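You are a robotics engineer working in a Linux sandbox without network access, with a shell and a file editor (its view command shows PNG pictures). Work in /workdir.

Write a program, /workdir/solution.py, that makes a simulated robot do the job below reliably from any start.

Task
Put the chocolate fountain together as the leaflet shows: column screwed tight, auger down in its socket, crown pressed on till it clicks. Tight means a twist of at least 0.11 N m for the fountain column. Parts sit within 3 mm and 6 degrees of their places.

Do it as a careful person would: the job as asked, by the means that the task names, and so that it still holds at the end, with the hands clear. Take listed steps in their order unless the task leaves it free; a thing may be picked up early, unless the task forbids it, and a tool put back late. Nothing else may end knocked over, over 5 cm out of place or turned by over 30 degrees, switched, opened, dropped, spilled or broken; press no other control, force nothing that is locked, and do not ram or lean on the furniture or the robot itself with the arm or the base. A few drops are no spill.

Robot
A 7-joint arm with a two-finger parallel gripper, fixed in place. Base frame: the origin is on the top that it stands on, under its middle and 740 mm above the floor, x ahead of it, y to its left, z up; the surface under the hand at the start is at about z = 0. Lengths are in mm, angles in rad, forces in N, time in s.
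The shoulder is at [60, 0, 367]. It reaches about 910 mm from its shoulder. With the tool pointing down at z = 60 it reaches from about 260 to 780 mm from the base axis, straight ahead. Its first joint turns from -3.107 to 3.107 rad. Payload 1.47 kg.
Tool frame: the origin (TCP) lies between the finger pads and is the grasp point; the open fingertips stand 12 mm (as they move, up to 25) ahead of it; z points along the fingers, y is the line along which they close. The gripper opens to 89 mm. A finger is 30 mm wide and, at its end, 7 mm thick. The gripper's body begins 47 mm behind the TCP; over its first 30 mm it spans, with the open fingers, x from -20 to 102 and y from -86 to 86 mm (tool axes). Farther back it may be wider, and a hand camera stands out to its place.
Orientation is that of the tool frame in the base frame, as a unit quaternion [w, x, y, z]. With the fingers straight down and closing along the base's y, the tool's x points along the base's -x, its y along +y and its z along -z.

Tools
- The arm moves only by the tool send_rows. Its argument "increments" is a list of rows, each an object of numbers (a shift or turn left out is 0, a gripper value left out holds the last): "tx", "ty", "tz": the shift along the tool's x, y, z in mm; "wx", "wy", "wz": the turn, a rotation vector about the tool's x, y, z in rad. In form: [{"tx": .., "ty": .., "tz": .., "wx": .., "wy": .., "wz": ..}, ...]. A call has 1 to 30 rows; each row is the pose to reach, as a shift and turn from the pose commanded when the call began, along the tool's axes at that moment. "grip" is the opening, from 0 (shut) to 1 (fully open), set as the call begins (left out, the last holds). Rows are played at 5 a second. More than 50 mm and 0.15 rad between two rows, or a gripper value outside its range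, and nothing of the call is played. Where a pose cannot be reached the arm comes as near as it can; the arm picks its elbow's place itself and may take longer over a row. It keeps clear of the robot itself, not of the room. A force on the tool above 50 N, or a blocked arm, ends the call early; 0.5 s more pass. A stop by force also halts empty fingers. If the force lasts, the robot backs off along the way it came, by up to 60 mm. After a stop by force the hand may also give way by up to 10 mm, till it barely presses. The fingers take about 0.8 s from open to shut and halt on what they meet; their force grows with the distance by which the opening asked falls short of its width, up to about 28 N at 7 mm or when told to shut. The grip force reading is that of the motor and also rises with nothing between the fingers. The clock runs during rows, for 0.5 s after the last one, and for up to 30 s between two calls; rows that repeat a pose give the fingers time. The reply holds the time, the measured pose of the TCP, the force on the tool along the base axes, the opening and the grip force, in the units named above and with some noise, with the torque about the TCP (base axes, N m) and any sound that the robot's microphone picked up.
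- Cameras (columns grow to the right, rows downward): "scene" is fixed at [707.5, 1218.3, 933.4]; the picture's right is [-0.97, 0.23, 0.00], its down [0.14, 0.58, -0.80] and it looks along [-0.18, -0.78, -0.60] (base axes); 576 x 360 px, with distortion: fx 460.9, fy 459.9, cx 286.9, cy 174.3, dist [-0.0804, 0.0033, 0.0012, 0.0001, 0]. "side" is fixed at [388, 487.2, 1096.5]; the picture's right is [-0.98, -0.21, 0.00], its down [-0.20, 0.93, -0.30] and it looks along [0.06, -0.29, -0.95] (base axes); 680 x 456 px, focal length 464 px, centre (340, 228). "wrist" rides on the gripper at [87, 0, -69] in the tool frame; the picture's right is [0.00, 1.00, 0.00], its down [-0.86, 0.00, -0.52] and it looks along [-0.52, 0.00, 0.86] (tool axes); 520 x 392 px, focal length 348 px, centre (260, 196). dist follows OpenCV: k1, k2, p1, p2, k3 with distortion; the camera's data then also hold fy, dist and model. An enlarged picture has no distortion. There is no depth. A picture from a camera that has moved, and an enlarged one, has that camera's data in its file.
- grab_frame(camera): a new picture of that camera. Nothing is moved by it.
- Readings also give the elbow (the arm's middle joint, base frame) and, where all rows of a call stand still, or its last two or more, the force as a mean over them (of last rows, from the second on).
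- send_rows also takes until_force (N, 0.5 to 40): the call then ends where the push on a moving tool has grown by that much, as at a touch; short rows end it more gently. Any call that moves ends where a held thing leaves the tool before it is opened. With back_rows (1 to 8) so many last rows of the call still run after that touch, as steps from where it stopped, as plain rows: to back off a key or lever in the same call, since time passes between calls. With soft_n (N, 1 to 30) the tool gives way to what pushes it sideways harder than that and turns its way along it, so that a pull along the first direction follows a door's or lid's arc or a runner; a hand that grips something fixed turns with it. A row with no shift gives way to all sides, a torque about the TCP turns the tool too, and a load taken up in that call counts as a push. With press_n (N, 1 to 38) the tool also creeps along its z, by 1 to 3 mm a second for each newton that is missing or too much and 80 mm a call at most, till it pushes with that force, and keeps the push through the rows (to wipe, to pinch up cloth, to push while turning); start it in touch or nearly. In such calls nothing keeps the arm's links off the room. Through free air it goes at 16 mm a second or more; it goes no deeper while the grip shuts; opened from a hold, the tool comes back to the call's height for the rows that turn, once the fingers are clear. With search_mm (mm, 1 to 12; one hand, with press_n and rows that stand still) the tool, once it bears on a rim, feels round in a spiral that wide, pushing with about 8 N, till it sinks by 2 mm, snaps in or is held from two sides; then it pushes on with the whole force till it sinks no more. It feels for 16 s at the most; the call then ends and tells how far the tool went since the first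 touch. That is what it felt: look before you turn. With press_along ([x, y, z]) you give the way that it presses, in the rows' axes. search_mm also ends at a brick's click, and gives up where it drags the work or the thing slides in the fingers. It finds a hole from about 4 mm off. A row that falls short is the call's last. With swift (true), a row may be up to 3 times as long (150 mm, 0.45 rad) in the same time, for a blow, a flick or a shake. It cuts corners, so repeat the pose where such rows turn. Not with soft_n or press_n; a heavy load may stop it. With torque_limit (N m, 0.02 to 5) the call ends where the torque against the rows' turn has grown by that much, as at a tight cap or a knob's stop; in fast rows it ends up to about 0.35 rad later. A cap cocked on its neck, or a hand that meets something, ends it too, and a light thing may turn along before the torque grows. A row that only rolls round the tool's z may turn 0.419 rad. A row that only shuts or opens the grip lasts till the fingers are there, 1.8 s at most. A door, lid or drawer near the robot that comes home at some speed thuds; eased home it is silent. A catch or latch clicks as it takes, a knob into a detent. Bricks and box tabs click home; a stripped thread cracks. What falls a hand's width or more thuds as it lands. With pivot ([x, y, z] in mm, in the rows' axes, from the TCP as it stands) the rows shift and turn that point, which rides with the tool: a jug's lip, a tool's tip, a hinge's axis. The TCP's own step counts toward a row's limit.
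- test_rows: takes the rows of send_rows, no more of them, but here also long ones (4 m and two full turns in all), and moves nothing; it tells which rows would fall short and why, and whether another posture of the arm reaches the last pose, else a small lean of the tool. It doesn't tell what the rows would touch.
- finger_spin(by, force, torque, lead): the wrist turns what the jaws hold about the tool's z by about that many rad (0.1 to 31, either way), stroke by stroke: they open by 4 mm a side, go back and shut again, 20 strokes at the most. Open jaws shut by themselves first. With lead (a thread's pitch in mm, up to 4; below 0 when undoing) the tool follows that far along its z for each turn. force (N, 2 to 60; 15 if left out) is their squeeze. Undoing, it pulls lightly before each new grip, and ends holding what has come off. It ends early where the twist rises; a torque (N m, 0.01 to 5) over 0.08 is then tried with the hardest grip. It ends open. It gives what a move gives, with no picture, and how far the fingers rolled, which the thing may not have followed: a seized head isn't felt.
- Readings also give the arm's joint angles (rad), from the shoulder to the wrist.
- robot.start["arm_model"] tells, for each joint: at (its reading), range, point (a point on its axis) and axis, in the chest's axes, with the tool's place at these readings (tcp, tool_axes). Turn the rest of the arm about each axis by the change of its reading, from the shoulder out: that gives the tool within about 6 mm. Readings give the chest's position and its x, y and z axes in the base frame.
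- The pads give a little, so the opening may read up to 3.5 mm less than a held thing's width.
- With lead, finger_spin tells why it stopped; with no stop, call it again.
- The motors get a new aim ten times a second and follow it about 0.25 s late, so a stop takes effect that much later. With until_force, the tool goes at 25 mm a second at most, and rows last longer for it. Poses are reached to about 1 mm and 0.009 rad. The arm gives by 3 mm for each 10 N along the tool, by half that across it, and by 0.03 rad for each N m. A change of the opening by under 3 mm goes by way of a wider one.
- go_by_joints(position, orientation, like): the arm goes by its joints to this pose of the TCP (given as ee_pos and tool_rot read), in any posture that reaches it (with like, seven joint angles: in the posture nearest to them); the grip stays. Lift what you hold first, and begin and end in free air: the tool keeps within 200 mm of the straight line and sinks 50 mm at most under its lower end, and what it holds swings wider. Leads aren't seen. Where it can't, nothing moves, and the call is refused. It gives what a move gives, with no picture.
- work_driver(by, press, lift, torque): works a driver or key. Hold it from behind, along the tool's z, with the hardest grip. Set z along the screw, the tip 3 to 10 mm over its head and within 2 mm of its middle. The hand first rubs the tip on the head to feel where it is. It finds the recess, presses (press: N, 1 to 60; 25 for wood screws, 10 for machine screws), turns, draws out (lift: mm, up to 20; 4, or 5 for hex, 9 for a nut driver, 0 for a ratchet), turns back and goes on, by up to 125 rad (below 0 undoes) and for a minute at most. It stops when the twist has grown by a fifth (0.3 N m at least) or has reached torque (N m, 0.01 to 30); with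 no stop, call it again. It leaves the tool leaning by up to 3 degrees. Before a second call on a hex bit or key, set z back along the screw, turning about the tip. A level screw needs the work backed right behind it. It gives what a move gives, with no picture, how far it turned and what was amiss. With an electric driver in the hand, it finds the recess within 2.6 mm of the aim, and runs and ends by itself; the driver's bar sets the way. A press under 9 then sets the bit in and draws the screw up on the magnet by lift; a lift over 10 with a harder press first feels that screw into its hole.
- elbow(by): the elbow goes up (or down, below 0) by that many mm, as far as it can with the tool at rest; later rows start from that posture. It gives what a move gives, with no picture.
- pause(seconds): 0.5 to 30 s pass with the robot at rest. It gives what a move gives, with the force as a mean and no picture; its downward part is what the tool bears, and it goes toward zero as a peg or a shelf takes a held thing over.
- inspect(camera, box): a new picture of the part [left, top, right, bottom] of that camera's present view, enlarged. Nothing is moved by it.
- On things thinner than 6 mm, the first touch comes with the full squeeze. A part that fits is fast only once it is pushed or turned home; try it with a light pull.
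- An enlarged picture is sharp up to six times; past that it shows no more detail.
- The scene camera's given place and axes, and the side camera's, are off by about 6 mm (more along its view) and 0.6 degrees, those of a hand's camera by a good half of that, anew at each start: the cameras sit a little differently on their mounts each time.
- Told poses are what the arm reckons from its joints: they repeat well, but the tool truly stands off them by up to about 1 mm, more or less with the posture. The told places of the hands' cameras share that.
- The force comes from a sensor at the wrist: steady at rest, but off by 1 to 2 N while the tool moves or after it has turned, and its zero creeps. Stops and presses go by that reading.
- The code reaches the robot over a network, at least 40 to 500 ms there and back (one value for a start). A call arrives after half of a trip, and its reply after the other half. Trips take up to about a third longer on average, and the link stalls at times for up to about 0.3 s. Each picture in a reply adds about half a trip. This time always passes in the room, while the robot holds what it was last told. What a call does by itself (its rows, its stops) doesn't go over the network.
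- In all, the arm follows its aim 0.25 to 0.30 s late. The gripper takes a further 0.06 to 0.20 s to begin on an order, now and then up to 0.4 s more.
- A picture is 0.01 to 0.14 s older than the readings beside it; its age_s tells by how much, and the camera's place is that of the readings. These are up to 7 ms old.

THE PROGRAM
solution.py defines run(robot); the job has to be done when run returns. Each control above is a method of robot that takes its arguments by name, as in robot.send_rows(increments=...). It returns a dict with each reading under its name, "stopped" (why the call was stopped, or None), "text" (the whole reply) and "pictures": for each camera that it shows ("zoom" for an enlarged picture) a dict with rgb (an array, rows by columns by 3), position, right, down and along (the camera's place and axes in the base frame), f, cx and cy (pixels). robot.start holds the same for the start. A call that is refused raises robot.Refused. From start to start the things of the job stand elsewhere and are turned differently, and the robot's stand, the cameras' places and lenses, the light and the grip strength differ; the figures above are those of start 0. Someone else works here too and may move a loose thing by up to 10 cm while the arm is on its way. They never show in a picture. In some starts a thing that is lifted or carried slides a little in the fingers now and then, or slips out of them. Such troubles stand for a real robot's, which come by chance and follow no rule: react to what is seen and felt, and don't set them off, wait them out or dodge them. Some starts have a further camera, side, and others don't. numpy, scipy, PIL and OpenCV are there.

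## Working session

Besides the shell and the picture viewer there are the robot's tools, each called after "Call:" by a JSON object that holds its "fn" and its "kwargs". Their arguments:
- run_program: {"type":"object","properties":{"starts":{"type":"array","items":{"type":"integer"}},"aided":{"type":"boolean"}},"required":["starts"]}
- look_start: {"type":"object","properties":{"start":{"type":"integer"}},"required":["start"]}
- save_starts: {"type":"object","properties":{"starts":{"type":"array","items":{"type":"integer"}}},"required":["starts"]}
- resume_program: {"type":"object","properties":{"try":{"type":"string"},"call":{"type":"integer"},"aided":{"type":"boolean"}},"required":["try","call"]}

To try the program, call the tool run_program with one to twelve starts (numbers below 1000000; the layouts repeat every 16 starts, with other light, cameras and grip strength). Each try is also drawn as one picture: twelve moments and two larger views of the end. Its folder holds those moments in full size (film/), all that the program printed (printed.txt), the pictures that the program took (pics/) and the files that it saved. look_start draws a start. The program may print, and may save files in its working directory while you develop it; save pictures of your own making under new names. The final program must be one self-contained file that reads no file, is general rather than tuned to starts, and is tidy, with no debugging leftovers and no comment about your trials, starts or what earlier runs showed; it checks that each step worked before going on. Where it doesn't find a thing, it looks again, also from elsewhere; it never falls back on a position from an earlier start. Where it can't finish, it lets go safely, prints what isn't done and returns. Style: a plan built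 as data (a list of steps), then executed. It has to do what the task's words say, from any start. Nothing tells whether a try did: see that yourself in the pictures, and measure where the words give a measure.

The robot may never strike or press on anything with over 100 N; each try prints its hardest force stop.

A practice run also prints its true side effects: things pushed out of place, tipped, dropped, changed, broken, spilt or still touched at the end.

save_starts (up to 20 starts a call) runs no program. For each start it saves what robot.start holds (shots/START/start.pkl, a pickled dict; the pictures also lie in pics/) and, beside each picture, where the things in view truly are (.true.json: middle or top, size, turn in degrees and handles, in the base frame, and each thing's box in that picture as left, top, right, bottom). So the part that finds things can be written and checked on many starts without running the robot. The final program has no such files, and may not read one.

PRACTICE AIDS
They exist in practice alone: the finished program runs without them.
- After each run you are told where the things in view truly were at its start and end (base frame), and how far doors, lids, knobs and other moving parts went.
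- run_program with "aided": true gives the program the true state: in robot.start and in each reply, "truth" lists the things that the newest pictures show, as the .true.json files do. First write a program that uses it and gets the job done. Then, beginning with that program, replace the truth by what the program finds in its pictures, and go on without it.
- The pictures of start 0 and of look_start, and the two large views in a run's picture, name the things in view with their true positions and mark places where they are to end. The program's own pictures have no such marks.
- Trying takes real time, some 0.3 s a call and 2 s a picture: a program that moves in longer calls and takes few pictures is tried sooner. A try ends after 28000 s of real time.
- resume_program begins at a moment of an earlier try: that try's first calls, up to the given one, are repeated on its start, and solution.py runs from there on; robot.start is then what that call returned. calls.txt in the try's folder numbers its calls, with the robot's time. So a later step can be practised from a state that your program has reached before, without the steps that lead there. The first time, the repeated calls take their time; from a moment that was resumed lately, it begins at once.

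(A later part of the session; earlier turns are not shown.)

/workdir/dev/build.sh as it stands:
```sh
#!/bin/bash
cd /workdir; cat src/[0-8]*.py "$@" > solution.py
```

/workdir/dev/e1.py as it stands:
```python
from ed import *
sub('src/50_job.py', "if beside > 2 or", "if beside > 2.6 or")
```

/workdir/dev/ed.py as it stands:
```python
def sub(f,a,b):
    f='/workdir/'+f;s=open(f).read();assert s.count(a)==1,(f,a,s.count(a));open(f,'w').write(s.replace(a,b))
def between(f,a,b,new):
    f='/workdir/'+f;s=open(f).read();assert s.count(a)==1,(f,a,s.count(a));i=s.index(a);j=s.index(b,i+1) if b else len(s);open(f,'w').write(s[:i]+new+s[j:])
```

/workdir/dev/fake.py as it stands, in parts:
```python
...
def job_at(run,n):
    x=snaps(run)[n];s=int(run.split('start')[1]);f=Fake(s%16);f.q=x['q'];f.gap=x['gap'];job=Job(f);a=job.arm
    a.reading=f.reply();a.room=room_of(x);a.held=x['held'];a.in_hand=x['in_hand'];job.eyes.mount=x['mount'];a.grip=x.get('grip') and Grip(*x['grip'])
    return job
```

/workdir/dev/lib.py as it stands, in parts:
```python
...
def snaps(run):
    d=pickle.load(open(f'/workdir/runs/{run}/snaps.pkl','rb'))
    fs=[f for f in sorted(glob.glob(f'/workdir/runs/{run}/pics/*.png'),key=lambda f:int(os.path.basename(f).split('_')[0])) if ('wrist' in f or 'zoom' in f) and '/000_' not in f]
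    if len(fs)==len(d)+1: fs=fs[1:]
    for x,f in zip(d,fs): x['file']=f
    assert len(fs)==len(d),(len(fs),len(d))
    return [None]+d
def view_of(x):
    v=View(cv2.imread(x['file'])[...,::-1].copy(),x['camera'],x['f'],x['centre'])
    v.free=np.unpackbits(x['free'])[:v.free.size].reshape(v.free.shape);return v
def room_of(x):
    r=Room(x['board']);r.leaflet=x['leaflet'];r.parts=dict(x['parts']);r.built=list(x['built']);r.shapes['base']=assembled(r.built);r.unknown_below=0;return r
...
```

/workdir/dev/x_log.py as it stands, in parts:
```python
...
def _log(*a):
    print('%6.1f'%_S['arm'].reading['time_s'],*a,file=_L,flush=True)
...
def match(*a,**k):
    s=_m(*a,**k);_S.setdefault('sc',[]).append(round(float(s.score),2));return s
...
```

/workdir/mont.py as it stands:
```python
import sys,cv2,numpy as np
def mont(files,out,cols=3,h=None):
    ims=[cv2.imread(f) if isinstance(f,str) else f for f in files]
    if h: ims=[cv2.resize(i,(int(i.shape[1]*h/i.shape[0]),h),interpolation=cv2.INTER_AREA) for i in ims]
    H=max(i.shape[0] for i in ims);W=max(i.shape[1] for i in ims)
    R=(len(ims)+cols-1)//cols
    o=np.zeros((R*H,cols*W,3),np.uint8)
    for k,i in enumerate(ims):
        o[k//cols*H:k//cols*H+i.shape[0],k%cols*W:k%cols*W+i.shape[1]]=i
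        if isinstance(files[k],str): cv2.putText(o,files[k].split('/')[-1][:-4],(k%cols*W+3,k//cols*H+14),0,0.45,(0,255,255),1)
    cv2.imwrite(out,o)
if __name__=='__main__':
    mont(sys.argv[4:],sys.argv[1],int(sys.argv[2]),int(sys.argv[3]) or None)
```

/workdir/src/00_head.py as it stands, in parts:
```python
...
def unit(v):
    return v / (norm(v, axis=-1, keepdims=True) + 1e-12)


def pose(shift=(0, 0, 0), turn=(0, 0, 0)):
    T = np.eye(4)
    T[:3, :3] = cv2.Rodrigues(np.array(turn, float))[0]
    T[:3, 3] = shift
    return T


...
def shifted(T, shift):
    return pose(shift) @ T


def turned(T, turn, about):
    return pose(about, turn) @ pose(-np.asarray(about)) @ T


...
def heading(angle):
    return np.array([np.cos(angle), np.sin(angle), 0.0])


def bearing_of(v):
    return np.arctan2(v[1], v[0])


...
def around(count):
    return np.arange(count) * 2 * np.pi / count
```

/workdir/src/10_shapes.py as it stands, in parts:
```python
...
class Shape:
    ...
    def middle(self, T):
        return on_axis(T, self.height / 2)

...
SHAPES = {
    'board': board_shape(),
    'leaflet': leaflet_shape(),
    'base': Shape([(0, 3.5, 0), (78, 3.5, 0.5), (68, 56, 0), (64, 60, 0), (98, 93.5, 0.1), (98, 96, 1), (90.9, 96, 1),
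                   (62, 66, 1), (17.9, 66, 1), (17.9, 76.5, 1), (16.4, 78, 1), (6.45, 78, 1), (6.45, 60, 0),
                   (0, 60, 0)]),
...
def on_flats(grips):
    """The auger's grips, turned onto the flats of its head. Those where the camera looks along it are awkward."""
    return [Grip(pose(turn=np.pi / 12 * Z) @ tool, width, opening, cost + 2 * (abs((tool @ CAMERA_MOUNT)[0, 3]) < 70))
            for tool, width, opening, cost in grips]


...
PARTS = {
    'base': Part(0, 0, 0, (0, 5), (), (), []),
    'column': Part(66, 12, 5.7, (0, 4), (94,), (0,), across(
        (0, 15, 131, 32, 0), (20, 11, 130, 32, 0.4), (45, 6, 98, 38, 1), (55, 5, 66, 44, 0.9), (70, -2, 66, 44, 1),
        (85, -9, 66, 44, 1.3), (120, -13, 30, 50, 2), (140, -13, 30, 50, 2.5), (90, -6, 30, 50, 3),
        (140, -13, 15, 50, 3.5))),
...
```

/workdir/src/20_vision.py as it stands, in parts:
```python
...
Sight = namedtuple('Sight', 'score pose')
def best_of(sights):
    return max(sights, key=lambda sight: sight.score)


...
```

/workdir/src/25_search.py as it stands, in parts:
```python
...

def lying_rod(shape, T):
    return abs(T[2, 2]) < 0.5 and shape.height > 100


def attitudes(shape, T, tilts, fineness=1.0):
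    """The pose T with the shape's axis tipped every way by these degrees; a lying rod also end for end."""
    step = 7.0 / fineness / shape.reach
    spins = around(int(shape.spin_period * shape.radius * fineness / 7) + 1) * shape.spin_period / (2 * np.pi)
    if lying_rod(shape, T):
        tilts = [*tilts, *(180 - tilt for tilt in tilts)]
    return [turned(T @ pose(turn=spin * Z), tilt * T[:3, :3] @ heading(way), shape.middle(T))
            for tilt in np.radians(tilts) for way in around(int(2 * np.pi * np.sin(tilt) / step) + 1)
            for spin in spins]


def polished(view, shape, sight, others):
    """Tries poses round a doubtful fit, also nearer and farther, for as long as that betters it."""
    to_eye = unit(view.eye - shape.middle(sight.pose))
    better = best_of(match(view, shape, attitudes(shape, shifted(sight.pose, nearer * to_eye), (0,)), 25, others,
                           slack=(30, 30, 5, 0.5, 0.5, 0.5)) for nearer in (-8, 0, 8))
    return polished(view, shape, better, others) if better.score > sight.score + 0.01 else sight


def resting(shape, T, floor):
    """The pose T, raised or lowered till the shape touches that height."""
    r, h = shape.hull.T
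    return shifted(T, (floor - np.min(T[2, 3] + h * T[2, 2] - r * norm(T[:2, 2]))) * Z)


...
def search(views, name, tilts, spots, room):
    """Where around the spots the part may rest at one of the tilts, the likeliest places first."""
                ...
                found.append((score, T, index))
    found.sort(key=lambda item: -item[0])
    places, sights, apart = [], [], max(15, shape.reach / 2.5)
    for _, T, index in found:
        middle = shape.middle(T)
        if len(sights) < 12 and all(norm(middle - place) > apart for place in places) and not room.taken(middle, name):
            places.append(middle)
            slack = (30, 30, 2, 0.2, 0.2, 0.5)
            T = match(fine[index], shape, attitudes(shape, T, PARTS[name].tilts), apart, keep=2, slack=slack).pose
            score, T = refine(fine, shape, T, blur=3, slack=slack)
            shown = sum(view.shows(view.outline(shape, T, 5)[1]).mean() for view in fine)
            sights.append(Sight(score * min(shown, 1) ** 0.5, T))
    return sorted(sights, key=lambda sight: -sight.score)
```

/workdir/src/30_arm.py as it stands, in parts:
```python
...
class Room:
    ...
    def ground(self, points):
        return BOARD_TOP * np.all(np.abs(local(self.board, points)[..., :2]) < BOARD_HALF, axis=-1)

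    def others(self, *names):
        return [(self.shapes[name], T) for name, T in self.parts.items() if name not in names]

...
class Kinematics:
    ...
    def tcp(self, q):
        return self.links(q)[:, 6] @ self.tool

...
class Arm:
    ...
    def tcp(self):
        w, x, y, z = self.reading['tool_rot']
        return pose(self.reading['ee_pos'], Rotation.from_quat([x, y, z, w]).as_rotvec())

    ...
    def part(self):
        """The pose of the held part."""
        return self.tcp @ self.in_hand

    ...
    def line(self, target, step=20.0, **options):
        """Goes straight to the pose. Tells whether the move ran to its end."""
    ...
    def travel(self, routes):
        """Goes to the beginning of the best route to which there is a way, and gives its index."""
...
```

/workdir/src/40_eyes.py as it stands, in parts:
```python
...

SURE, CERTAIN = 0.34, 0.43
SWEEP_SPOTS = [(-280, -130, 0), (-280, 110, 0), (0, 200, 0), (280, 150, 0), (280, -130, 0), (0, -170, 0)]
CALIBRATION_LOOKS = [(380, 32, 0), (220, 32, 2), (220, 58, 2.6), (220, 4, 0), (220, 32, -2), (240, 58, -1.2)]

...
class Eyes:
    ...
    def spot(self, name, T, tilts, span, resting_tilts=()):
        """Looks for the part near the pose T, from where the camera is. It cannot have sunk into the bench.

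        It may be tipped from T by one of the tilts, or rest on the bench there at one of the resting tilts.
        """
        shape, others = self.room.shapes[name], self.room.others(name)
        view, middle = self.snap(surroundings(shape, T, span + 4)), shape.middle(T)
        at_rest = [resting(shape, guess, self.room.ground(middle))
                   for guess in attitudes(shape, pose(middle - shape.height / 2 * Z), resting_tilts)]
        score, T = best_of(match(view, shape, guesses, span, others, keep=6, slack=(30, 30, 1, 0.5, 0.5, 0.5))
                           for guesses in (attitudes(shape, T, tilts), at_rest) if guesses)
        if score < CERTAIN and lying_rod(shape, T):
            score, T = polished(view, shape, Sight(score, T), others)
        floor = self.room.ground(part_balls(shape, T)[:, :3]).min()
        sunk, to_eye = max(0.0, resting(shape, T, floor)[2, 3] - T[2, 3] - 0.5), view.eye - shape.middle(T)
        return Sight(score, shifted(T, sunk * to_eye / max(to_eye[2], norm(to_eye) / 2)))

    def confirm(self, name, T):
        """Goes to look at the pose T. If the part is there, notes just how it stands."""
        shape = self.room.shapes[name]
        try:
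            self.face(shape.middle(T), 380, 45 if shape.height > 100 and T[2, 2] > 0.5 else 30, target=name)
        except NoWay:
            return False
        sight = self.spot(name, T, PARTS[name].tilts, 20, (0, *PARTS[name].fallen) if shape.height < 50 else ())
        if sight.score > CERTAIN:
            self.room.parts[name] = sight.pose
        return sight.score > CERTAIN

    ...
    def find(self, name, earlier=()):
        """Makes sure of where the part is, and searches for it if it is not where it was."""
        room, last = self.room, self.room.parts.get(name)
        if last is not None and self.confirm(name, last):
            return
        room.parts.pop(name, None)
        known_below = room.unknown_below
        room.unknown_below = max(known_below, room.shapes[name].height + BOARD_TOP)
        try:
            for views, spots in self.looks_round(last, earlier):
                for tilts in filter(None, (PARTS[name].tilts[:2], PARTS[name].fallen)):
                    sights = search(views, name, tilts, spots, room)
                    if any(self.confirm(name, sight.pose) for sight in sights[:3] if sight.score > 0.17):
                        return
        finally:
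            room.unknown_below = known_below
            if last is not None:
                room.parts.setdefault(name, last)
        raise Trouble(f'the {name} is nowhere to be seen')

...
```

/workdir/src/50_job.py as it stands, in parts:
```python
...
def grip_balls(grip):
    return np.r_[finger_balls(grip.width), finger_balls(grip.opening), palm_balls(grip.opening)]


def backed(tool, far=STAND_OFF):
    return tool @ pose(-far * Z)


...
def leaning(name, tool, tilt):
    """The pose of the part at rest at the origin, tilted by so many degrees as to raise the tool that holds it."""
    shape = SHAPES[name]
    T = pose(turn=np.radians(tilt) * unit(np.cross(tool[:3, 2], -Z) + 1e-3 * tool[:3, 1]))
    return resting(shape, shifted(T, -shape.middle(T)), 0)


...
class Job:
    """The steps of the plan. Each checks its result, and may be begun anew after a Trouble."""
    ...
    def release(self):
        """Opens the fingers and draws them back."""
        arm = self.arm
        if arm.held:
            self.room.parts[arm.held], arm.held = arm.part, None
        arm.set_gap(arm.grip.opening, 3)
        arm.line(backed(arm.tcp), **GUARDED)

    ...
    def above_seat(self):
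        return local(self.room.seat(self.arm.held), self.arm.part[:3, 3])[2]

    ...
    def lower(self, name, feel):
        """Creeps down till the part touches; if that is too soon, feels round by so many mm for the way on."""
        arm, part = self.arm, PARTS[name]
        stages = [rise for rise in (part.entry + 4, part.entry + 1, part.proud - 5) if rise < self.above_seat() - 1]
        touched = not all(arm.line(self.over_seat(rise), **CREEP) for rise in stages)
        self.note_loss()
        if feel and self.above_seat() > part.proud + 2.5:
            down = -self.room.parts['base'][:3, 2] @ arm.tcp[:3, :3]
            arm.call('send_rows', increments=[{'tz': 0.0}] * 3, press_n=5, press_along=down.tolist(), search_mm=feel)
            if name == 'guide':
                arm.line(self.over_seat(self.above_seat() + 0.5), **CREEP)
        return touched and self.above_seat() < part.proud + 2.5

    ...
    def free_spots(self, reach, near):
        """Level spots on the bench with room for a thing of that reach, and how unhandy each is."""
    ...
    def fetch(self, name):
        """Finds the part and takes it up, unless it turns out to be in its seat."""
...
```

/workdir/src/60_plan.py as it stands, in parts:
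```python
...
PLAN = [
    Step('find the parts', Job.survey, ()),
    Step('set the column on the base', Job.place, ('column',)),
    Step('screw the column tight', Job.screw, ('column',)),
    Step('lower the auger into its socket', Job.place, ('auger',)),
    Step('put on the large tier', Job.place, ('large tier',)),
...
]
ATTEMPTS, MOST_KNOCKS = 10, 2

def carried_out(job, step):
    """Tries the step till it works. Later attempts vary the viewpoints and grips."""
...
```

View /workdir/v/a.png

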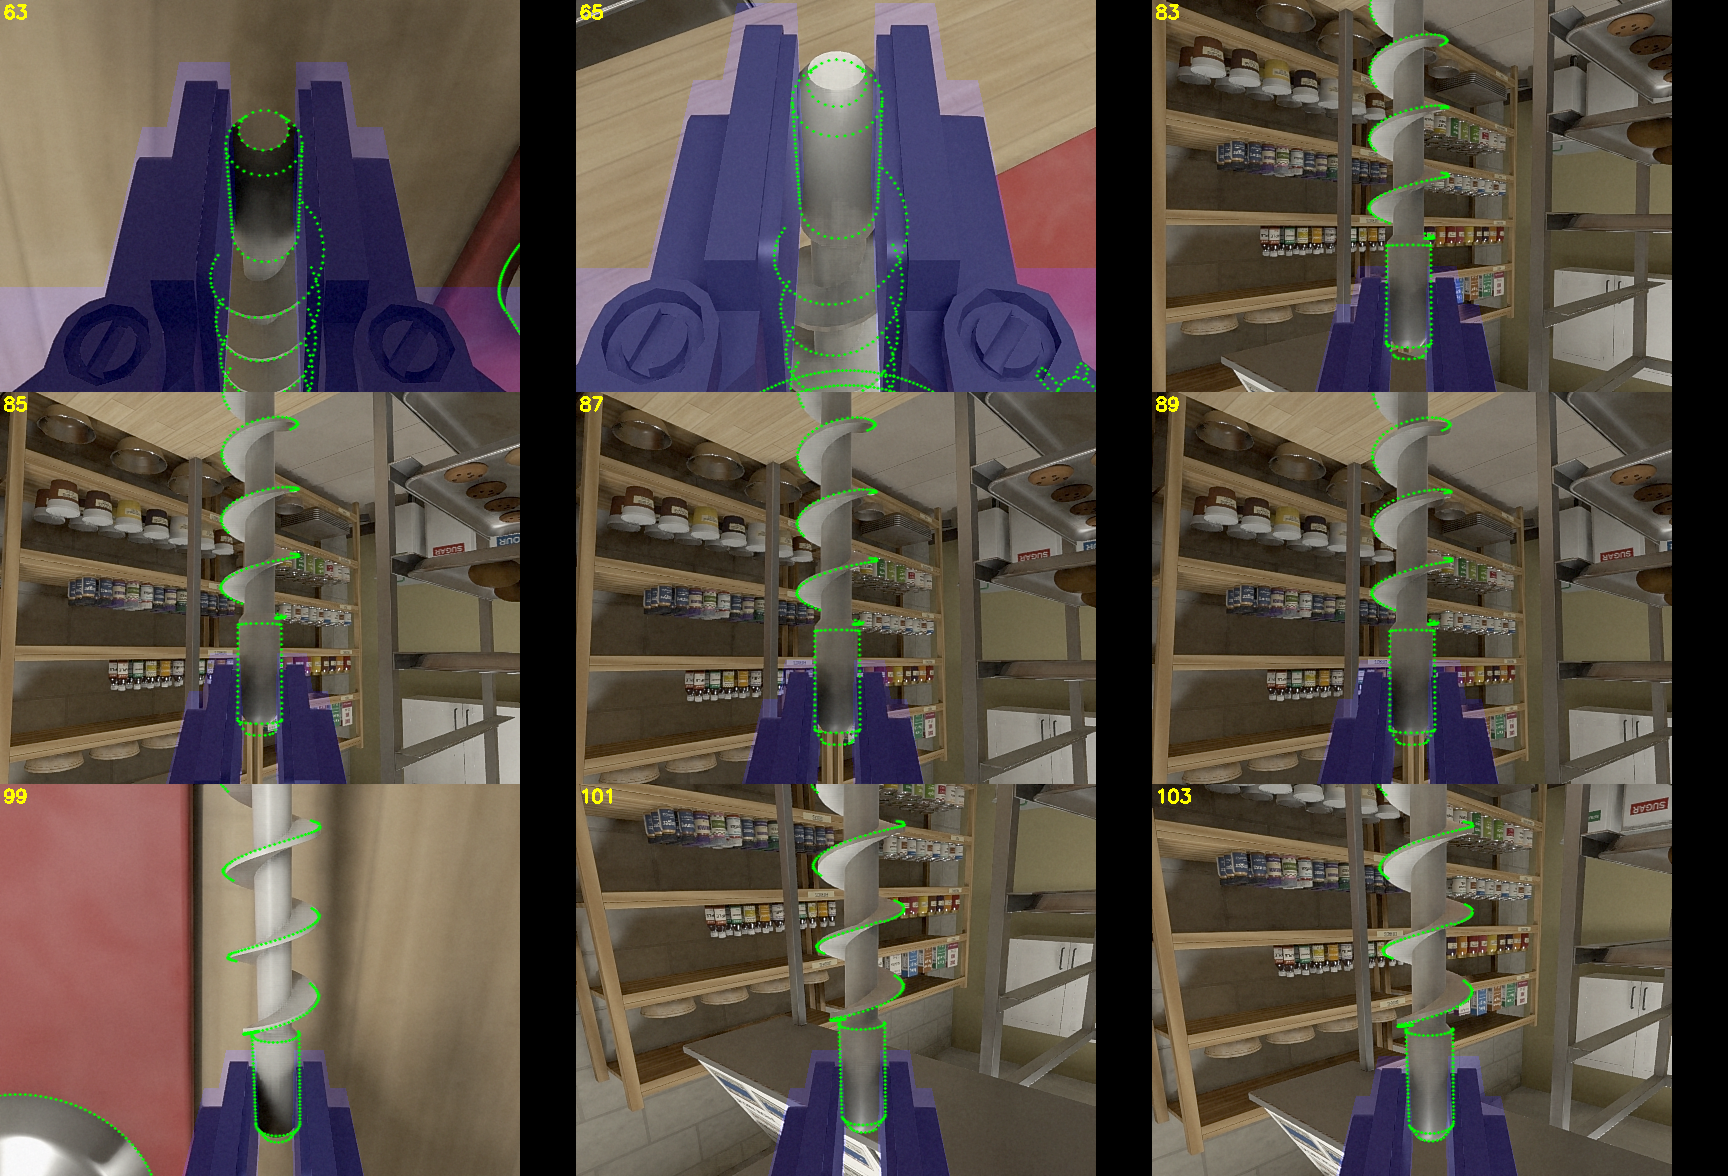

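```bash
cd /workdir/dev && python3 - <<'F'
from ed import *
between('src/25_search.py','def lying_rod(shape, T):','def resting(shape, T, floor):','''def lying_rod(shape, T):
    return abs(T[2, 2]) < 0.5 and shape.height > 100


def likely_tilts(name, T):
    """By how many degrees the part may be tipped from a rough pose T; a lying rod also end for end."""
    tilts = PARTS[name].tilts
    return tilts + tuple(180 - tilt for tilt in tilts if lying_rod(SHAPES[name], T))


def attitudes(shape, T, tilts, fineness=1.0):
    """The pose T with the shape's axis tipped every way by these degrees."""
    step = 7.0 / fineness / shape.reach
    spins = around(int(shape.spin_period * shape.radius * fineness / 7) + 1) * shape.spin_period / (2 * np.pi)
    return [turned(T @ pose(turn=spin * Z), tilt * T[:3, :3] @ heading(way), shape.middle(T))
            for tilt in np.radians(tilts) for way in around(int(2 * np.pi * np.sin(tilt) / step) + 1)
            for spin in spins]


def polished(view, shape, sight, tilts, others):
    """Tries poses round a fit, also nearer and farther, for as long as that betters it."""
    to_eye = unit(view.eye - shape.middle(sight.pose))
    better = best_of(match(view, shape, attitudes(shape, shifted(sight.pose, nearer * to_eye), tilts), 25, others,
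                           slack=(30, 30, 5, 0.5, 0.5, 0.5)) for nearer in (-8, 0, 8))
    return polished(view, shape, better, tilts, others) if better.score > sight.score + 0.015 else sight


''')
sub('src/25_search.py','attitudes(shape, T, PARTS[name].tilts), apart','attitudes(shape, T, likely_tilts(name, T)), apart')
sub('src/40_eyes.py','''        if score < CERTAIN and lying_rod(shape, T):
            score, T = polished(view, shape, Sight(score, T), others)
''','''        if lying_rod(shape, T):
            score, T = polished(view, shape, Sight(score, T), [tilt for tilt in tilts if tilt % 180 == 0], others)
''')
sub('src/40_eyes.py','''        sight = self.spot(name, T, PARTS[name].tilts, 20, (0, *PARTS[name].fallen) if shape.height < 50 else ())
''','''        sight = self.spot(name, T, likely_tilts(name, T), 20, (0, *PARTS[name].fallen) if shape.height < 50 else ())
''')
sub('src/40_eyes.py','''                    sights = search(views, name, tilts, spots, room)
                    if any(self.confirm(name, sight.pose) for sight in sights[:3] if sight.score > 0.17):
''','''                    sights = zip(search(views, name, tilts, spots, room), WORTH_A_LOOK)
                    if any(self.confirm(name, sight.pose) for sight, least in sights if sight.score > least):
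''')
sub('src/40_eyes.py','''SURE, CERTAIN = 0.34, 0.43
''','''SURE, CERTAIN = 0.34, 0.43
WORTH_A_LOOK = (0.1, 0.17, 0.17)
''')
sub('src/60_plan.py','ATTEMPTS, MOST_KNOCKS = 10, 2','ATTEMPTS, MOST_KNOCKS = 14, 2')
sub('src/10_shapes.py','cost + 2 * (abs(','cost + 4 * (abs(')
sub('src/50_job.py','''            down = -self.room.parts['base'][:3, 2] @ arm.tcp[:3, :3]
''','''            down = -self.room.parts['base'][:3, 2] @ arm.tcp[:3, :3]
            feel += 4 * (name == 'auger' and self.above_seat() > part.entry - 8)
''')
F
cat > x_exp2.py <<'F'


# ---- experiments: topple the auger / column before it is placed
def topple(job,name):
    arm,room=job.arm,job.room
    job.fetch(name)
    spots,costs=job.free_spots(130,room.board[:3,3]);T=leaning(name,inv(arm.in_hand),25)
    tools=[pose(s+(room.ground(s)+8)*Z,a*Z)@T@inv(arm.in_hand) for s,a in product(spots,around(12))]
    routes=arm.routes([[shifted(G,60*Z),G,backed(G)] for G in tools],grip_balls(arm.grip),3,np.repeat(costs,12))
    arm.line(tools[arm.travel(routes)]);job.release();_log('TOPPLED',name,'call',_S['calls'])
def run(robot):
    job=Job(robot)
    for step in PLAN:
        if step.arguments==('auger',):
            try: topple(job,'auger')
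            except Trouble as e: print('topple',e);job.arm.held=job.arm.gap>3 and job.arm.held or None
        if not carried_out(job,step):
            print('FAILED',step.words);carried_out(job,PLAN[-1]);return
F
cd .. && dev/build.sh dev/x_log.py dev/x_exp2.py && python3 -c "import solution" && echo ok; awk 'length>120{print FILENAME": "FNR}' src/*.py
```

```text
ok
```

Call:
{"fn": "run_program", "kwargs": {"starts": [160,163,164,165,169,171]}}

```text
start 160: the program ran to its end; ended at 773 s after 455 calls; force stops 0; side effects: none; picture: runs/042_start160/film.png
truly, at the start (base frame, mm): fountain base middle [445.0, 120.0, 58.0], turned -135.0 degrees; fountain auger middle [633.0, 166.0, 110.0], turned -135.0 degrees; large fountain tier middle [653.0, 402.0, 28.0], turned -40.0 degrees; medium fountain tier middle [542.0, -22.0, 25.0], turned 135.0 degrees; small fountain tier middle [219.0, 75.0, 22.0], turned 138.0 degrees; auger guide middle [244.0, -108.0, 26.0], turned -91.0 degrees; fountain column middle [332.0, -136.0, 93.0], turned 27.0 degrees; fountain crown middle [458.0, 320.0, 20.0], turned -69.0 degrees
truly, at the end (base frame, mm): fountain base middle [445.0, 120.0, 58.0], turned -135.0 degrees; fountain auger middle [445.0, 120.0, 170.0], turned -135.0 degrees; large fountain tier middle [445.0, 120.0, 136.0], turned 50.0 degrees; medium fountain tier middle [445.0, 121.0, 170.0], turned -75.0 degrees; small fountain tier middle [445.0, 120.0, 203.0], turned 122.0 degrees; auger guide middle [444.0, 120.0, 268.0], turned -15.0 degrees; fountain column middle [445.0, 120.0, 159.0], turned 104.0 degrees; fountain crown middle [445.0, 120.0, 244.0], turned -114.0 degrees
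topple there is no free way for the arm

start 163: the program ran to its end; ended at 953 s after 537 calls; force stops 0; side effects: none; picture: runs/042_start163/film.png
truly, at the start (base frame, mm): fountain base middle [450.0, -230.0, 58.0], turned 180.0 degrees; fountain auger middle [615.0, -330.0, 110.0], turned 180.0 degrees; large fountain tier middle [765.0, -296.0, 28.0], turned 43.0 degrees; medium fountain tier middle [67.0, -314.0, 22.0], turned -54.0 degrees; small fountain tier middle [244.0, -338.0, 24.0], turned 126.0 degrees; auger guide middle [367.0, -51.0, 16.0], turned -150.0 degrees; fountain column middle [379.0, -538.0, 22.0], turned 174.0 degrees; fountain crown middle [624.0, -137.0, 25.0], turned -160.0 degrees; red work board middle [450.0, -255.0, 20.0], turned 180.0 degrees
truly, at the end (base frame, mm): fountain base middle [450.0, -230.0, 58.0], turned 180.0 degrees; fountain auger middle [450.0, -230.0, 170.0], turned 179.0 degrees; large fountain tier middle [450.0, -230.0, 136.0], turned -32.0 degrees; medium fountain tier middle [450.0, -230.0, 170.0], turned -14.0 degrees; small fountain tier middle [450.0, -230.0, 203.0], turned 129.0 degrees; auger guide middle [450.0, -230.0, 268.0], turned -179.0 degrees; fountain column middle [450.0, -230.0, 159.0], turned -171.0 degrees; fountain crown middle [450.0, -230.0, 244.0], turned -91.0 degrees
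topple there is no free way for the arm
Trying to put on the large tier: the large tier slipped out of the fingers.
Trying to set the crown on the column: the crown slipped out of the fingers.

start 164: the program ran to its end; ended at 830 s after 475 calls; force stops 0; side effects: none; picture: runs/042_start164/film.png
truly, at the start (base frame, mm): fountain base middle [400.0, -230.0, 58.0], turned 180.0 degrees; fountain auger middle [565.0, -330.0, 110.0], turned 180.0 degrees; large fountain tier middle [704.0, -184.0, 28.0], turned -146.0 degrees; medium fountain tier middle [202.0, -339.0, 26.0], turned 95.0 degrees; small fountain tier middle [59.0, -349.0, 24.0], turned 112.0 degrees; auger guide middle [169.0, -239.0, 26.0], turned -96.0 degrees; fountain column middle [454.0, -374.0, 93.0], turned 159.0 degrees; fountain crown middle [239.0, -145.0, 25.0], turned -118.0 degrees; red work board middle [400.0, -255.0, 20.0], turned 180.0 degrees
truly, at the end (base frame, mm): fountain base middle [400.0, -230.0, 58.0], turned 180.0 degrees; fountain auger middle [400.0, -230.0, 170.0], turned 179.0 degrees; large fountain tier middle [400.0, -230.0, 136.0], turned 94.0 degrees; medium fountain tier middle [400.0, -230.0, 170.0], turned 93.0 degrees; small fountain tier middle [400.0, -230.0, 203.0], turned 156.0 degrees; auger guide middle [399.0, -229.0, 268.0], turned -59.0 degrees; fountain column middle [400.0, -230.0, 159.0], turned 174.0 degrees; fountain crown middle [400.0, -230.0, 244.0], turned -75.0 degrees
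topple there is no free way for the arm

start 165: the program ran to its end; ended at 785 s after 470 calls; force stops 0; side effects: none; picture: runs/042_start165/film.png
truly, at the start (base frame, mm): fountain base middle [350.0, 280.0, 58.0], turned 0.0 degrees; fountain auger middle [185.0, 380.0, 110.0], turned 0.0 degrees; large fountain tier middle [78.0, 378.0, 28.0], turned 157.0 degrees; medium fountain tier middle [641.0, 471.0, 22.0], turned -71.0 degrees; small fountain tier middle [672.0, 297.0, 24.0], turned -98.0 degrees; auger guide middle [394.0, 494.0, 16.0], turned -136.0 degrees; fountain column middle [529.0, 438.0, 93.0], turned 105.0 degrees; fountain crown middle [314.0, 128.0, 15.0], turned 2.0 degrees; red work board middle [350.0, 305.0, 20.0], turned 0.0 degrees
truly, at the end (base frame, mm): fountain base middle [350.0, 280.0, 58.0], turned 0.0 degrees; fountain auger middle [350.0, 281.0, 170.0], turned -63.0 degrees; large fountain tier middle [350.0, 280.0, 136.0], turned 173.0 degrees; medium fountain tier middle [350.0, 280.0, 170.0], turned 139.0 degrees; small fountain tier middle [350.0, 281.0, 203.0], turned -143.0 degrees; auger guide middle [351.0, 281.0, 268.0], turned -121.0 degrees; fountain column middle [350.0, 280.0, 159.0], turned -177.0 degrees; fountain crown middle [350.0, 280.0, 244.0], turned 62.0 degrees
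topple there is no free way for the arm

start 169: the program ran to its end; ended at 877 s after 562 calls; force stops 0; side effects: none; picture: runs/042_start169/film.png
truly, at the start (base frame, mm): fountain base middle [450.0, -180.0, 58.0], turned -180.0 degrees; fountain auger middle [615.0, -280.0, 110.0], turned 180.0 degrees; large fountain tier middle [732.0, -270.0, 28.0], turned 161.0 degrees; medium fountain tier middle [68.0, -262.0, 22.0], turned 25.0 degrees; small fountain tier middle [281.0, -66.0, 24.0], turned -126.0 degrees; auger guide middle [279.0, -237.0, 26.0], turned -60.0 degrees; fountain column middle [289.0, -326.0, 93.0], turned 98.0 degrees; fountain crown middle [599.0, -26.0, 15.0], turned 34.0 degrees; red work board middle [450.0, -205.0, 20.0], turned -180.0 degrees
truly, at the end (base frame, mm): fountain base middle [450.0, -180.0, 58.0], turned 180.0 degrees; fountain auger middle [450.0, -179.0, 170.0], turned 180.0 degrees; large fountain tier middle [450.0, -180.0, 136.0], turned 55.0 degrees; medium fountain tier middle [450.0, -180.0, 170.0], turned 65.0 degrees; small fountain tier middle [450.0, -179.0, 203.0], turned -23.0 degrees; auger guide middle [451.0, -179.0, 268.0], turned -60.0 degrees; fountain column middle [450.0, -180.0, 159.0], turned 129.0 degrees; fountain crown middle [450.0, -180.0, 244.0], turned -26.0 degrees
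Trying to set the column on the base: the column slipped out of the fingers.
topple there is no free way for the arm
Trying to put on the small tier: the small tier slipped out of the fingers.

start 171: the program ran to its end; ended at 871 s after 467 calls; force stops 0; side effects: none; picture: runs/042_start171/film.png
truly, at the start (base frame, mm): fountain base middle [438.0, -283.0, 58.0], turned 179.0 degrees; fountain auger middle [601.0, -386.0, 110.0], turned 179.0 degrees; large fountain tier middle [724.0, -329.0, 28.0], turned 99.0 degrees; medium fountain tier middle [117.0, -451.0, 22.0], turned -180.0 degrees; small fountain tier middle [276.0, -130.0, 19.0], turned 81.0 degrees; auger guide middle [154.0, -227.0, 26.0], turned 179.0 degrees; fountain column middle [259.0, -320.0, 93.0], turned 85.0 degrees; fountain crown middle [670.0, -191.0, 25.0], turned 152.0 degrees; red work board middle [438.0, -307.0, 20.0], turned 179.0 degrees
truly, at the end (base frame, mm): fountain base middle [438.0, -283.0, 58.0], turned 179.0 degrees; fountain auger middle [438.0, -282.0, 170.0], turned 178.0 degrees; large fountain tier middle [438.0, -283.0, 136.0], turned 23.0 degrees; medium fountain tier middle [439.0, -282.0, 170.0], turned 149.0 degrees; small fountain tier middle [438.0, -283.0, 203.0], turned 65.0 degrees; auger guide middle [438.0, -282.0, 268.0], turned -180.0 degrees; fountain column middle [438.0, -283.0, 159.0], turned 129.0 degrees; fountain crown middle [438.0, -283.0, 244.0], turned 91.0 degrees
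topple there is no free way for the arm
```

```bash
cd /workdir/dev && grep -n "picked auger" -A2 ../runs/042_start160/log.txt | cut -c1-150; cat > t31.py <<'F'
from fake import *
S=snaps('042_start160');n=[i for i,x in enumerate(S) if x and x['held']=='auger'][0]
job=job_at('042_start160',n);arm,room=job.arm,job.room
for r in (130,100,80):
    spots,costs=job.free_spots(r,room.board[:3,3]);print(r,len(spots))
T=leaning('auger',inv(arm.in_hand),25)
tools=[pose(s+(room.ground(s)+8)*Z,a*Z)@T@inv(arm.in_hand) for s,a in product(spots,around(12))]
routes=arm.routes([[shifted(G,60*Z),G,backed(G)] for G in tools],grip_balls(arm.grip),3,np.repeat(costs,12));print(len(routes))
print(arm.travel(routes))
F
python3 t31.py
```

```text
33: 290.1  picked auger None lean 0 gap 11.9
34- 291.5 == lower the auger into its socket call 143
35- 292.6  hand#36 True 0.55 d [-0.  -1.6 -0. ] [ 0.2 -0.  -0.1] y0.4 gap 11.9
130 0
100 40
80 40
189
3
```

```bash
cd /workdir && sed -i 's/free_spots(130/free_spots(100/; s/for step in PLAN:/for step in PLAN[:4]+PLAN[-1:]:/' dev/x_exp2.py && dev/build.sh dev/x_log.py dev/x_exp2.py && python3 -c "import solution" && echo ok
```

```text
ok
```

Call:
{"fn": "run_program", "kwargs": {"starts": [160,163,164,165,170,172]}}

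```text
start 160: the program ran to its end; ended at 527 s after 274 calls; force stops 0; side effects: none; picture: runs/043_start160/film.png
truly, at the start (base frame, mm): fountain base middle [445.0, 120.0, 58.0], turned -135.0 degrees; fountain auger middle [633.0, 166.0, 110.0], turned -135.0 degrees; large fountain tier middle [653.0, 402.0, 28.0], turned -40.0 degrees; medium fountain tier middle [542.0, -22.0, 25.0], turned 135.0 degrees; small fountain tier middle [219.0, 75.0, 22.0], turned 138.0 degrees; auger guide middle [244.0, -108.0, 26.0], turned -91.0 degrees; fountain column middle [332.0, -136.0, 93.0], turned 27.0 degrees; fountain crown middle [458.0, 320.0, 20.0], turned -69.0 degrees
truly, at the end (base frame, mm): fountain base middle [445.0, 120.0, 58.0], turned -135.0 degrees; fountain auger middle [445.0, 120.0, 170.0], turned -82.0 degrees; large fountain tier middle [653.0, 402.0, 28.0], turned -40.0 degrees; medium fountain tier middle [542.0, -22.0, 25.0], turned 135.0 degrees; small fountain tier middle [219.0, 75.0, 22.0], turned 138.0 degrees; auger guide middle [244.0, -108.0, 26.0], turned -91.0 degrees; fountain column middle [445.0, 120.0, 159.0], turned 74.0 degrees; fountain crown middle [458.0, 320.0, 20.0], turned -69.0 degrees
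Trying to lower the auger into its socket: the auger has to be put down and gripped anew.

start 163: the program ran to its end; ended at 499 s after 236 calls; force stops 0; side effects: none; picture: runs/043_start163/film.png
truly, at the start (base frame, mm): fountain base middle [450.0, -230.0, 58.0], turned 180.0 degrees; fountain auger middle [615.0, -330.0, 110.0], turned 180.0 degrees; large fountain tier middle [765.0, -296.0, 28.0], turned 43.0 degrees; medium fountain tier middle [67.0, -314.0, 22.0], turned -54.0 degrees; small fountain tier middle [244.0, -338.0, 24.0], turned 126.0 degrees; auger guide middle [367.0, -51.0, 16.0], turned -150.0 degrees; fountain column middle [379.0, -538.0, 22.0], turned 174.0 degrees; fountain crown middle [624.0, -137.0, 25.0], turned -160.0 degrees; red work board middle [450.0, -255.0, 20.0], turned 180.0 degrees
truly, at the end (base frame, mm): fountain base middle [450.0, -230.0, 58.0], turned 180.0 degrees; fountain auger middle [450.0, -230.0, 170.0], turned -177.0 degrees; large fountain tier middle [765.0, -296.0, 28.0], turned 43.0 degrees; medium fountain tier middle [67.0, -314.0, 22.0], turned -54.0 degrees; small fountain tier middle [244.0, -338.0, 24.0], turned 126.0 degrees; auger guide middle [367.0, -51.0, 16.0], turned -150.0 degrees; fountain column middle [450.0, -230.0, 159.0], turned -172.0 degrees; fountain crown middle [624.0, -137.0, 25.0], turned -160.0 degrees

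start 164: the program ran to its end; ended at 470 s after 230 calls; force stops 0; side effects: none; picture: runs/043_start164/film.png
truly, at the start (base frame, mm): fountain base middle [400.0, -230.0, 58.0], turned 180.0 degrees; fountain auger middle [565.0, -330.0, 110.0], turned 180.0 degrees; large fountain tier middle [704.0, -184.0, 28.0], turned -146.0 degrees; medium fountain tier middle [202.0, -339.0, 26.0], turned 95.0 degrees; small fountain tier middle [59.0, -349.0, 24.0], turned 112.0 degrees; auger guide middle [169.0, -239.0, 26.0], turned -96.0 degrees; fountain column middle [454.0, -374.0, 93.0], turned 159.0 degrees; fountain crown middle [239.0, -145.0, 25.0], turned -118.0 degrees; red work board middle [400.0, -255.0, 20.0], turned 180.0 degrees
truly, at the end (base frame, mm): fountain base middle [400.0, -230.0, 58.0], turned 180.0 degrees; fountain auger middle [400.0, -230.0, 170.0], turned -117.0 degrees; large fountain tier middle [704.0, -184.0, 28.0], turned -146.0 degrees; medium fountain tier middle [202.0, -339.0, 26.0], turned 95.0 degrees; small fountain tier middle [59.0, -349.0, 24.0], turned 112.0 degrees; auger guide middle [169.0, -239.0, 26.0], turned -96.0 degrees; fountain column middle [400.0, -230.0, 159.0], turned 144.0 degrees; fountain crown middle [239.0, -145.0, 25.0], turned -118.0 degrees

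start 165: the program ran to its end; ended at 433 s after 233 calls; force stops 0; side effects: none; picture: runs/043_start165/film.png
truly, at the start (base frame, mm): fountain base middle [350.0, 280.0, 58.0], turned 0.0 degrees; fountain auger middle [185.0, 380.0, 110.0], turned 0.0 degrees; large fountain tier middle [78.0, 378.0, 28.0], turned 157.0 degrees; medium fountain tier middle [641.0, 471.0, 22.0], turned -71.0 degrees; small fountain tier middle [672.0, 297.0, 24.0], turned -98.0 degrees; auger guide middle [394.0, 494.0, 16.0], turned -136.0 degrees; fountain column middle [529.0, 438.0, 93.0], turned 105.0 degrees; fountain crown middle [314.0, 128.0, 15.0], turned 2.0 degrees; red work board middle [350.0, 305.0, 20.0], turned 0.0 degrees
truly, at the end (base frame, mm): fountain base middle [350.0, 280.0, 58.0], turned -1.0 degrees; fountain auger middle [350.0, 280.0, 170.0], turned 64.0 degrees; large fountain tier middle [78.0, 378.0, 28.0], turned 157.0 degrees; medium fountain tier middle [641.0, 471.0, 22.0], turned -71.0 degrees; small fountain tier middle [672.0, 297.0, 24.0], turned -98.0 degrees; auger guide middle [394.0, 494.0, 16.0], turned -136.0 degrees; fountain column middle [350.0, 280.0, 159.0], turned -179.0 degrees; fountain crown middle [314.0, 128.0, 15.0], turned 2.0 degrees

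start 170: the program ran to its end; ended at 513 s after 260 calls; force stops 0; side effects: none; picture: runs/043_start170/film.png
truly, at the start (base frame, mm): fountain base middle [552.0, 156.0, 58.0], turned -135.0 degrees; fountain auger middle [739.0, 202.0, 110.0], turned -135.0 degrees; large fountain tier middle [738.0, 407.0, 28.0], turned 168.0 degrees; medium fountain tier middle [684.0, 8.0, 22.0], turned 89.0 degrees; small fountain tier middle [400.0, 67.0, 24.0], turned -135.0 degrees; auger guide middle [479.0, -97.0, 26.0], turned -148.0 degrees; fountain column middle [322.0, -146.0, 83.0], turned 117.0 degrees; fountain crown middle [416.0, 236.0, 15.0], turned 58.0 degrees; red work board middle [569.0, 138.0, 20.0], turned -135.0 degrees
truly, at the end (base frame, mm): fountain base middle [552.0, 156.0, 58.0], turned -135.0 degrees; fountain auger middle [552.0, 156.0, 170.0], turned 171.0 degrees; large fountain tier middle [738.0, 407.0, 28.0], turned 168.0 degrees; medium fountain tier middle [684.0, 8.0, 22.0], turned 89.0 degrees; small fountain tier middle [400.0, 67.0, 24.0], turned -135.0 degrees; auger guide middle [479.0, -97.0, 26.0], turned -148.0 degrees; fountain column middle [552.0, 156.0, 159.0], turned 131.0 degrees; fountain crown middle [416.0, 236.0, 15.0], turned 58.0 degrees

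start 172: the program ran to its end; ended at 587 s after 281 calls; force stops 0; side effects: none; picture: runs/043_start172/film.png
truly, at the start (base frame, mm): fountain base middle [361.0, -186.0, 55.0], turned -174.0 degrees; fountain auger middle [565.0, -380.0, 110.0], turned 180.0 degrees; large fountain tier middle [717.0, -287.0, 28.0], turned -159.0 degrees; medium fountain tier middle [75.0, -379.0, 26.0], turned -144.0 degrees; small fountain tier middle [192.0, -240.0, 24.0], turned 167.0 degrees; auger guide middle [174.0, -83.0, 16.0], turned 50.0 degrees; fountain column middle [508.0, -231.0, 93.0], turned -1.0 degrees; fountain crown middle [477.0, -422.0, 25.0], turned 147.0 degrees; red work board middle [400.0, -305.0, 20.0], turned 180.0 degrees
truly, at the end (base frame, mm): fountain base middle [361.0, -185.0, 55.0], turned -175.0 degrees; fountain auger middle [362.0, -174.0, 166.0], turned -176.0 degrees; large fountain tier middle [717.0, -287.0, 28.0], turned -159.0 degrees; medium fountain tier middle [75.0, -379.0, 26.0], turned -144.0 degrees; small fountain tier middle [192.0, -240.0, 24.0], turned 167.0 degrees; auger guide middle [174.0, -83.0, 16.0], turned 50.0 degrees; fountain column middle [361.0, -176.0, 155.0], turned 45.0 degrees; fountain crown middle [477.0, -422.0, 25.0], turned 147.0 degrees
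topple the arm was stopped: the held thing left the tool; the commanded pose is now the measured one
Trying to lower the auger into its socket: the auger slipped out of the fingers.
```

```bash
cd /workdir/dev && cat > t32.py <<'F'
from lib import *
sh=SHAPES['auger']
for run,err in (('043_start160',-7),('043_start163',3),('043_start164',3),('043_start165',5),('043_start170',-6),('043_start172',-1),('041_start50008',0),('042_start165',-3),('042_start160',0),('042_start163',-1)):
    S=snaps(run);ns=[i for i,x in enumerate(S) if x and x['held']=='auger'];ns=[n for n in ns if n>ns[-1]-5][::-2]
    out=[]
    for n in ns:
        x=S[n];v=view_of(x);r=room_of(x);T=x['tcp']@(S[n+1] if S[n+1]['held'] else x)['in_hand']
        v.camera=inv(T)@v.camera;others=[(o,inv(T)@p) for o,p in r.others()]
        s=match(v,sh,[pose(turn=a*Z) for a in np.linspace(-.3,.3,5)],2,others,level=False,keep=5,slack=(3,3,3,.04,.04,.5))
        out.append('%.2f %.1f'%(s.score,np.degrees(bearing_of(s.pose[:3,0]))))
    x=S[ns[-1]]
    print(run,err,'lean %.0f'%np.degrees(np.arctan2(-x['in_hand'][0,2],-x['in_hand'][2,2])),x['gap'],out,'base %.1f'%np.degrees(bearing_of(x['parts']['base'][:3,0])))
F
python3 t32.py; grep -h "flight\|spot.*auger" ../runs/043_start160/log.txt ../runs/043_start170/log.txt | cut -c1-120
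```

```text
043_start160 -7 lean 59 12.4 ['0.37 -7.0', '0.41 -6.4', '0.48 -1.1'] base -135.1
043_start163 3 lean -80 12.5 ['0.53 5.2', '0.52 6.2', '0.57 6.0'] base 178.6
043_start164 3 lean -80 12.5 ['0.46 26.0', '0.49 12.9', '0.58 7.9'] base 178.9
043_start165 5 lean -80 12.5 ['0.42 11.8', '0.44 23.9', '0.56 3.2'] base -1.0
043_start170 -6 lean -80 12.5 ['0.55 0.2', '0.51 26.2', '0.51 24.4'] base -135.1
043_start172 -1 lean 60 12.0 ['0.49 -0.9', '0.52 -0.1', '0.59 0.9'] base -173.6
041_start50008 0 lean 80 12.1 ['0.45 4.8', '0.42 6.0', '0.50 4.3'] base -86.7
042_start165 -3 lean -0 12.2 ['0.48 7.9', '0.48 17.1', '0.54 -6.9'] base -0.1
042_start160 0 lean 0 11.9 ['0.53 -12.9', '0.51 0.3', '0.55 3.0'] base -135.1
042_start163 -1 lean -0 11.9 ['0.54 -8.8', '0.53 0.1', '0.55 0.6'] base 179.6
 268.1  spot#32 auger 0.53 [632.4 165.  110.1] ax[-0.1  0.4] t0.4 yaw-134 d [ 0.7 -1.  -0. ]
 271.3  flight#33 0.49 [632.7 164.4  10.1] ax[-0.1  0.4] t0.4 yaw-135
 275.7  spot#34 auger 0.56 [632.3 166.  110.7] ax[0.1 0.3] t0.3 yaw-148 d [-0.2  0.9  0.6]
 285.5  spot#35 auger 0.52 [632.2 165.5 109.5] ax[0.1 0.2] t0.2 yaw-134 d [-0.1 -0.4 -1.2]
 314.2  spot#37 auger 0.09 [294.2 288.9 101. ] ax[21.3 15.2] t27.2 yaw-112 d [  1.2 -10.7  -0. ]
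 325.1  spot#39 auger 0.08 [311.9 324.8  99.9] ax[-3.2 13. ] t13.5 yaw126 d [-5.7 21.5  0.1]
 334.2  spot#40 auger 0.48 [332.1 292.3  11.1] ax[51.2 25.7] t89.9 yaw116 d [-0.3  0.4  3.2]
 345.8  flight#43 0.52 [242.7 247.5  10.9] ax[51.2 25.7] t89.9 yaw116
 350.5  spot#44 auger 0.53 [333.3 293.2  11.3] ax[51.2 25.6] t89.7 yaw116 d [1.3 0.9 0.2]
 360.5  spot#45 auger 0.60 [333.8 293.5  11.4] ax[51.2 25.7] t89.7 yaw116 d [0.5 0.3 0. ]
 410.1  spot#49 auger 0.51 [293.5 302.4  12.4] ax[-27.5  50.2] t88.9 yaw-152 d [1.2 1.7 0.9]
 429.7  flight#53 0.56 [341.6 214.7  10.6] ax[-27.5  50.2] t88.9 yaw-152
 437.9  spot#54 auger 0.54 [294.7 303.1  11.5] ax[-28.2  49.9] t89.6 yaw-151 d [ 1.1  0.7 -0.9]
 446.0  spot#55 auger 0.51 [294.1 302.3  11.4] ax[-28.1  49.9] t89.7 yaw-151 d [-0.5 -0.8 -0.1]
 265.0  spot#32 auger 0.56 [739.4 199.5 109.9] ax[-0.4  0.3] t0.5 yaw-135 d [ 0.8 -2.1 -0.1]
 268.5  flight#33 0.57 [740.1 198.9   9.9] ax[-0.4  0.3] t0.5 yaw-135
 272.9  spot#34 auger 0.56 [739.3 199.9 109.5] ax[-0.3  0.2] t0.4 yaw-135 d [-0.1  0.4 -0.3]
 280.9  spot#35 auger 0.55 [739.  200.7 109.8] ax[-0.7  0.5] t0.8 yaw-131 d [-0.3  0.8  0.3]
 310.4  spot#37 auger 0.16 [458.4 411.4  99.4] ax[22.2 -6.6] t23.8 yaw76 d [ 4.  17.2 -0. ]
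 321.4  spot#39 auger 0.10 [397.5 402.2  99.6] ax[-2.4 -6.9] t7.3 yaw-130 d [-30.4  -5.   -0. ]
 330.1  spot#40 auger 0.49 [494.3 399.6  11.1] ax[56.8 -7.6] t89.9 yaw-98 d [-2.   0.4  1.8]
 347.4  flight#44 0.55 [395.2 412.8  10.9] ax[56.8 -7.6] t89.9 yaw-98
 352.7  spot#45 auger 0.59 [495.1 400.8  11. ] ax[56.8 -7.5] t90.1 yaw-98 d [ 0.8  1.2 -0.1]
 363.6  spot#46 auger 0.60 [494.1 400.9  10.8] ax[56.8 -7.6] t90.0 yaw-98 d [-1.   0.1 -0.2]
```

```bash
cd /workdir/dev && cat > t33.py <<'F'
import glob,re,numpy as np
ev=[]
runs=[r for r in sorted(glob.glob('/workdir/runs/*/log.txt')) if int(r.split('/')[-2][:3]) in (28,29,30,31,32,37,38,42)]
for r in runs:
    base=None;held=None
    for l in open(r):
        m=re.search(r'(?:base|calib .*\]) \[\s*([-\d.]+)\s+([-\d.]+)\s+([-\d.]+)\s*\] ax',l)
        if m: base=np.array([m[1],m[2]],float)
        m=re.search(r'picked (.*) None',l)
        if m: held=m[1]
        m=re.search(r'\[([-\d.]+), ([-\d.]+), ([-\d.]+)\] F.*gap ([\d.]+)',l)
        if m and held and ('left the tool' in l or ('thud' in l and float(m[4])<3)):
            p=np.array([m[1],m[2],m[3]],float);ev.append((round(np.linalg.norm(p[:2]-base)),round(p[2]),held,r.split('/')[-2],l.split()[3]));held=None
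print(len(runs),len(ev))
for e in sorted(ev):
    if e[0]<190: print(e)
print(sorted(e[1] for e in ev if e[0]>=190))
F
python3 t33.py
```

```text
70 45
(1, 465, 'auger', '038_start50008', 'go_by_joints')
(2, 250, 'medium tier', '030_start150', 'send_rows')
(2, 338, 'small tier', '042_start169', 'go_by_joints')
(99, 313, 'column', '042_start169', 'go_by_joints')
(162, 285, 'auger', '030_start157', 'send_rows')
(172, 345, 'crown', '038_start50006', 'go_by_joints')
(176, 97, 'medium tier', '032_start174', 'send_rows')
(177, 214, 'small tier', '032_start170', 'send_rows')
(177, 447, 'auger', '029_start130', 'send_rows')
(183, 153, 'large tier', '042_start163', 'go_by_joints')
(185, 293, 'crown', '037_start1021', 'send_rows')
(186, 336, 'small tier', '037_start3019', 'send_rows')
(187, 99, 'medium tier', '031_start161', 'send_rows')
(187, 357, 'crown', '032_start172', 'send_rows')
(188, 343, 'crown', '038_start50012', 'send_rows')
(189, 307, 'crown', '031_start161', 'send_rows')
[78, 79, 83, 87, 90, 96, 96, 97, 98, 99, 100, 103, 108, 131, 150, 204, 219, 271, 271, 287, 288, 291, 316, 336, 345, 356, 362, 380, 488]
```

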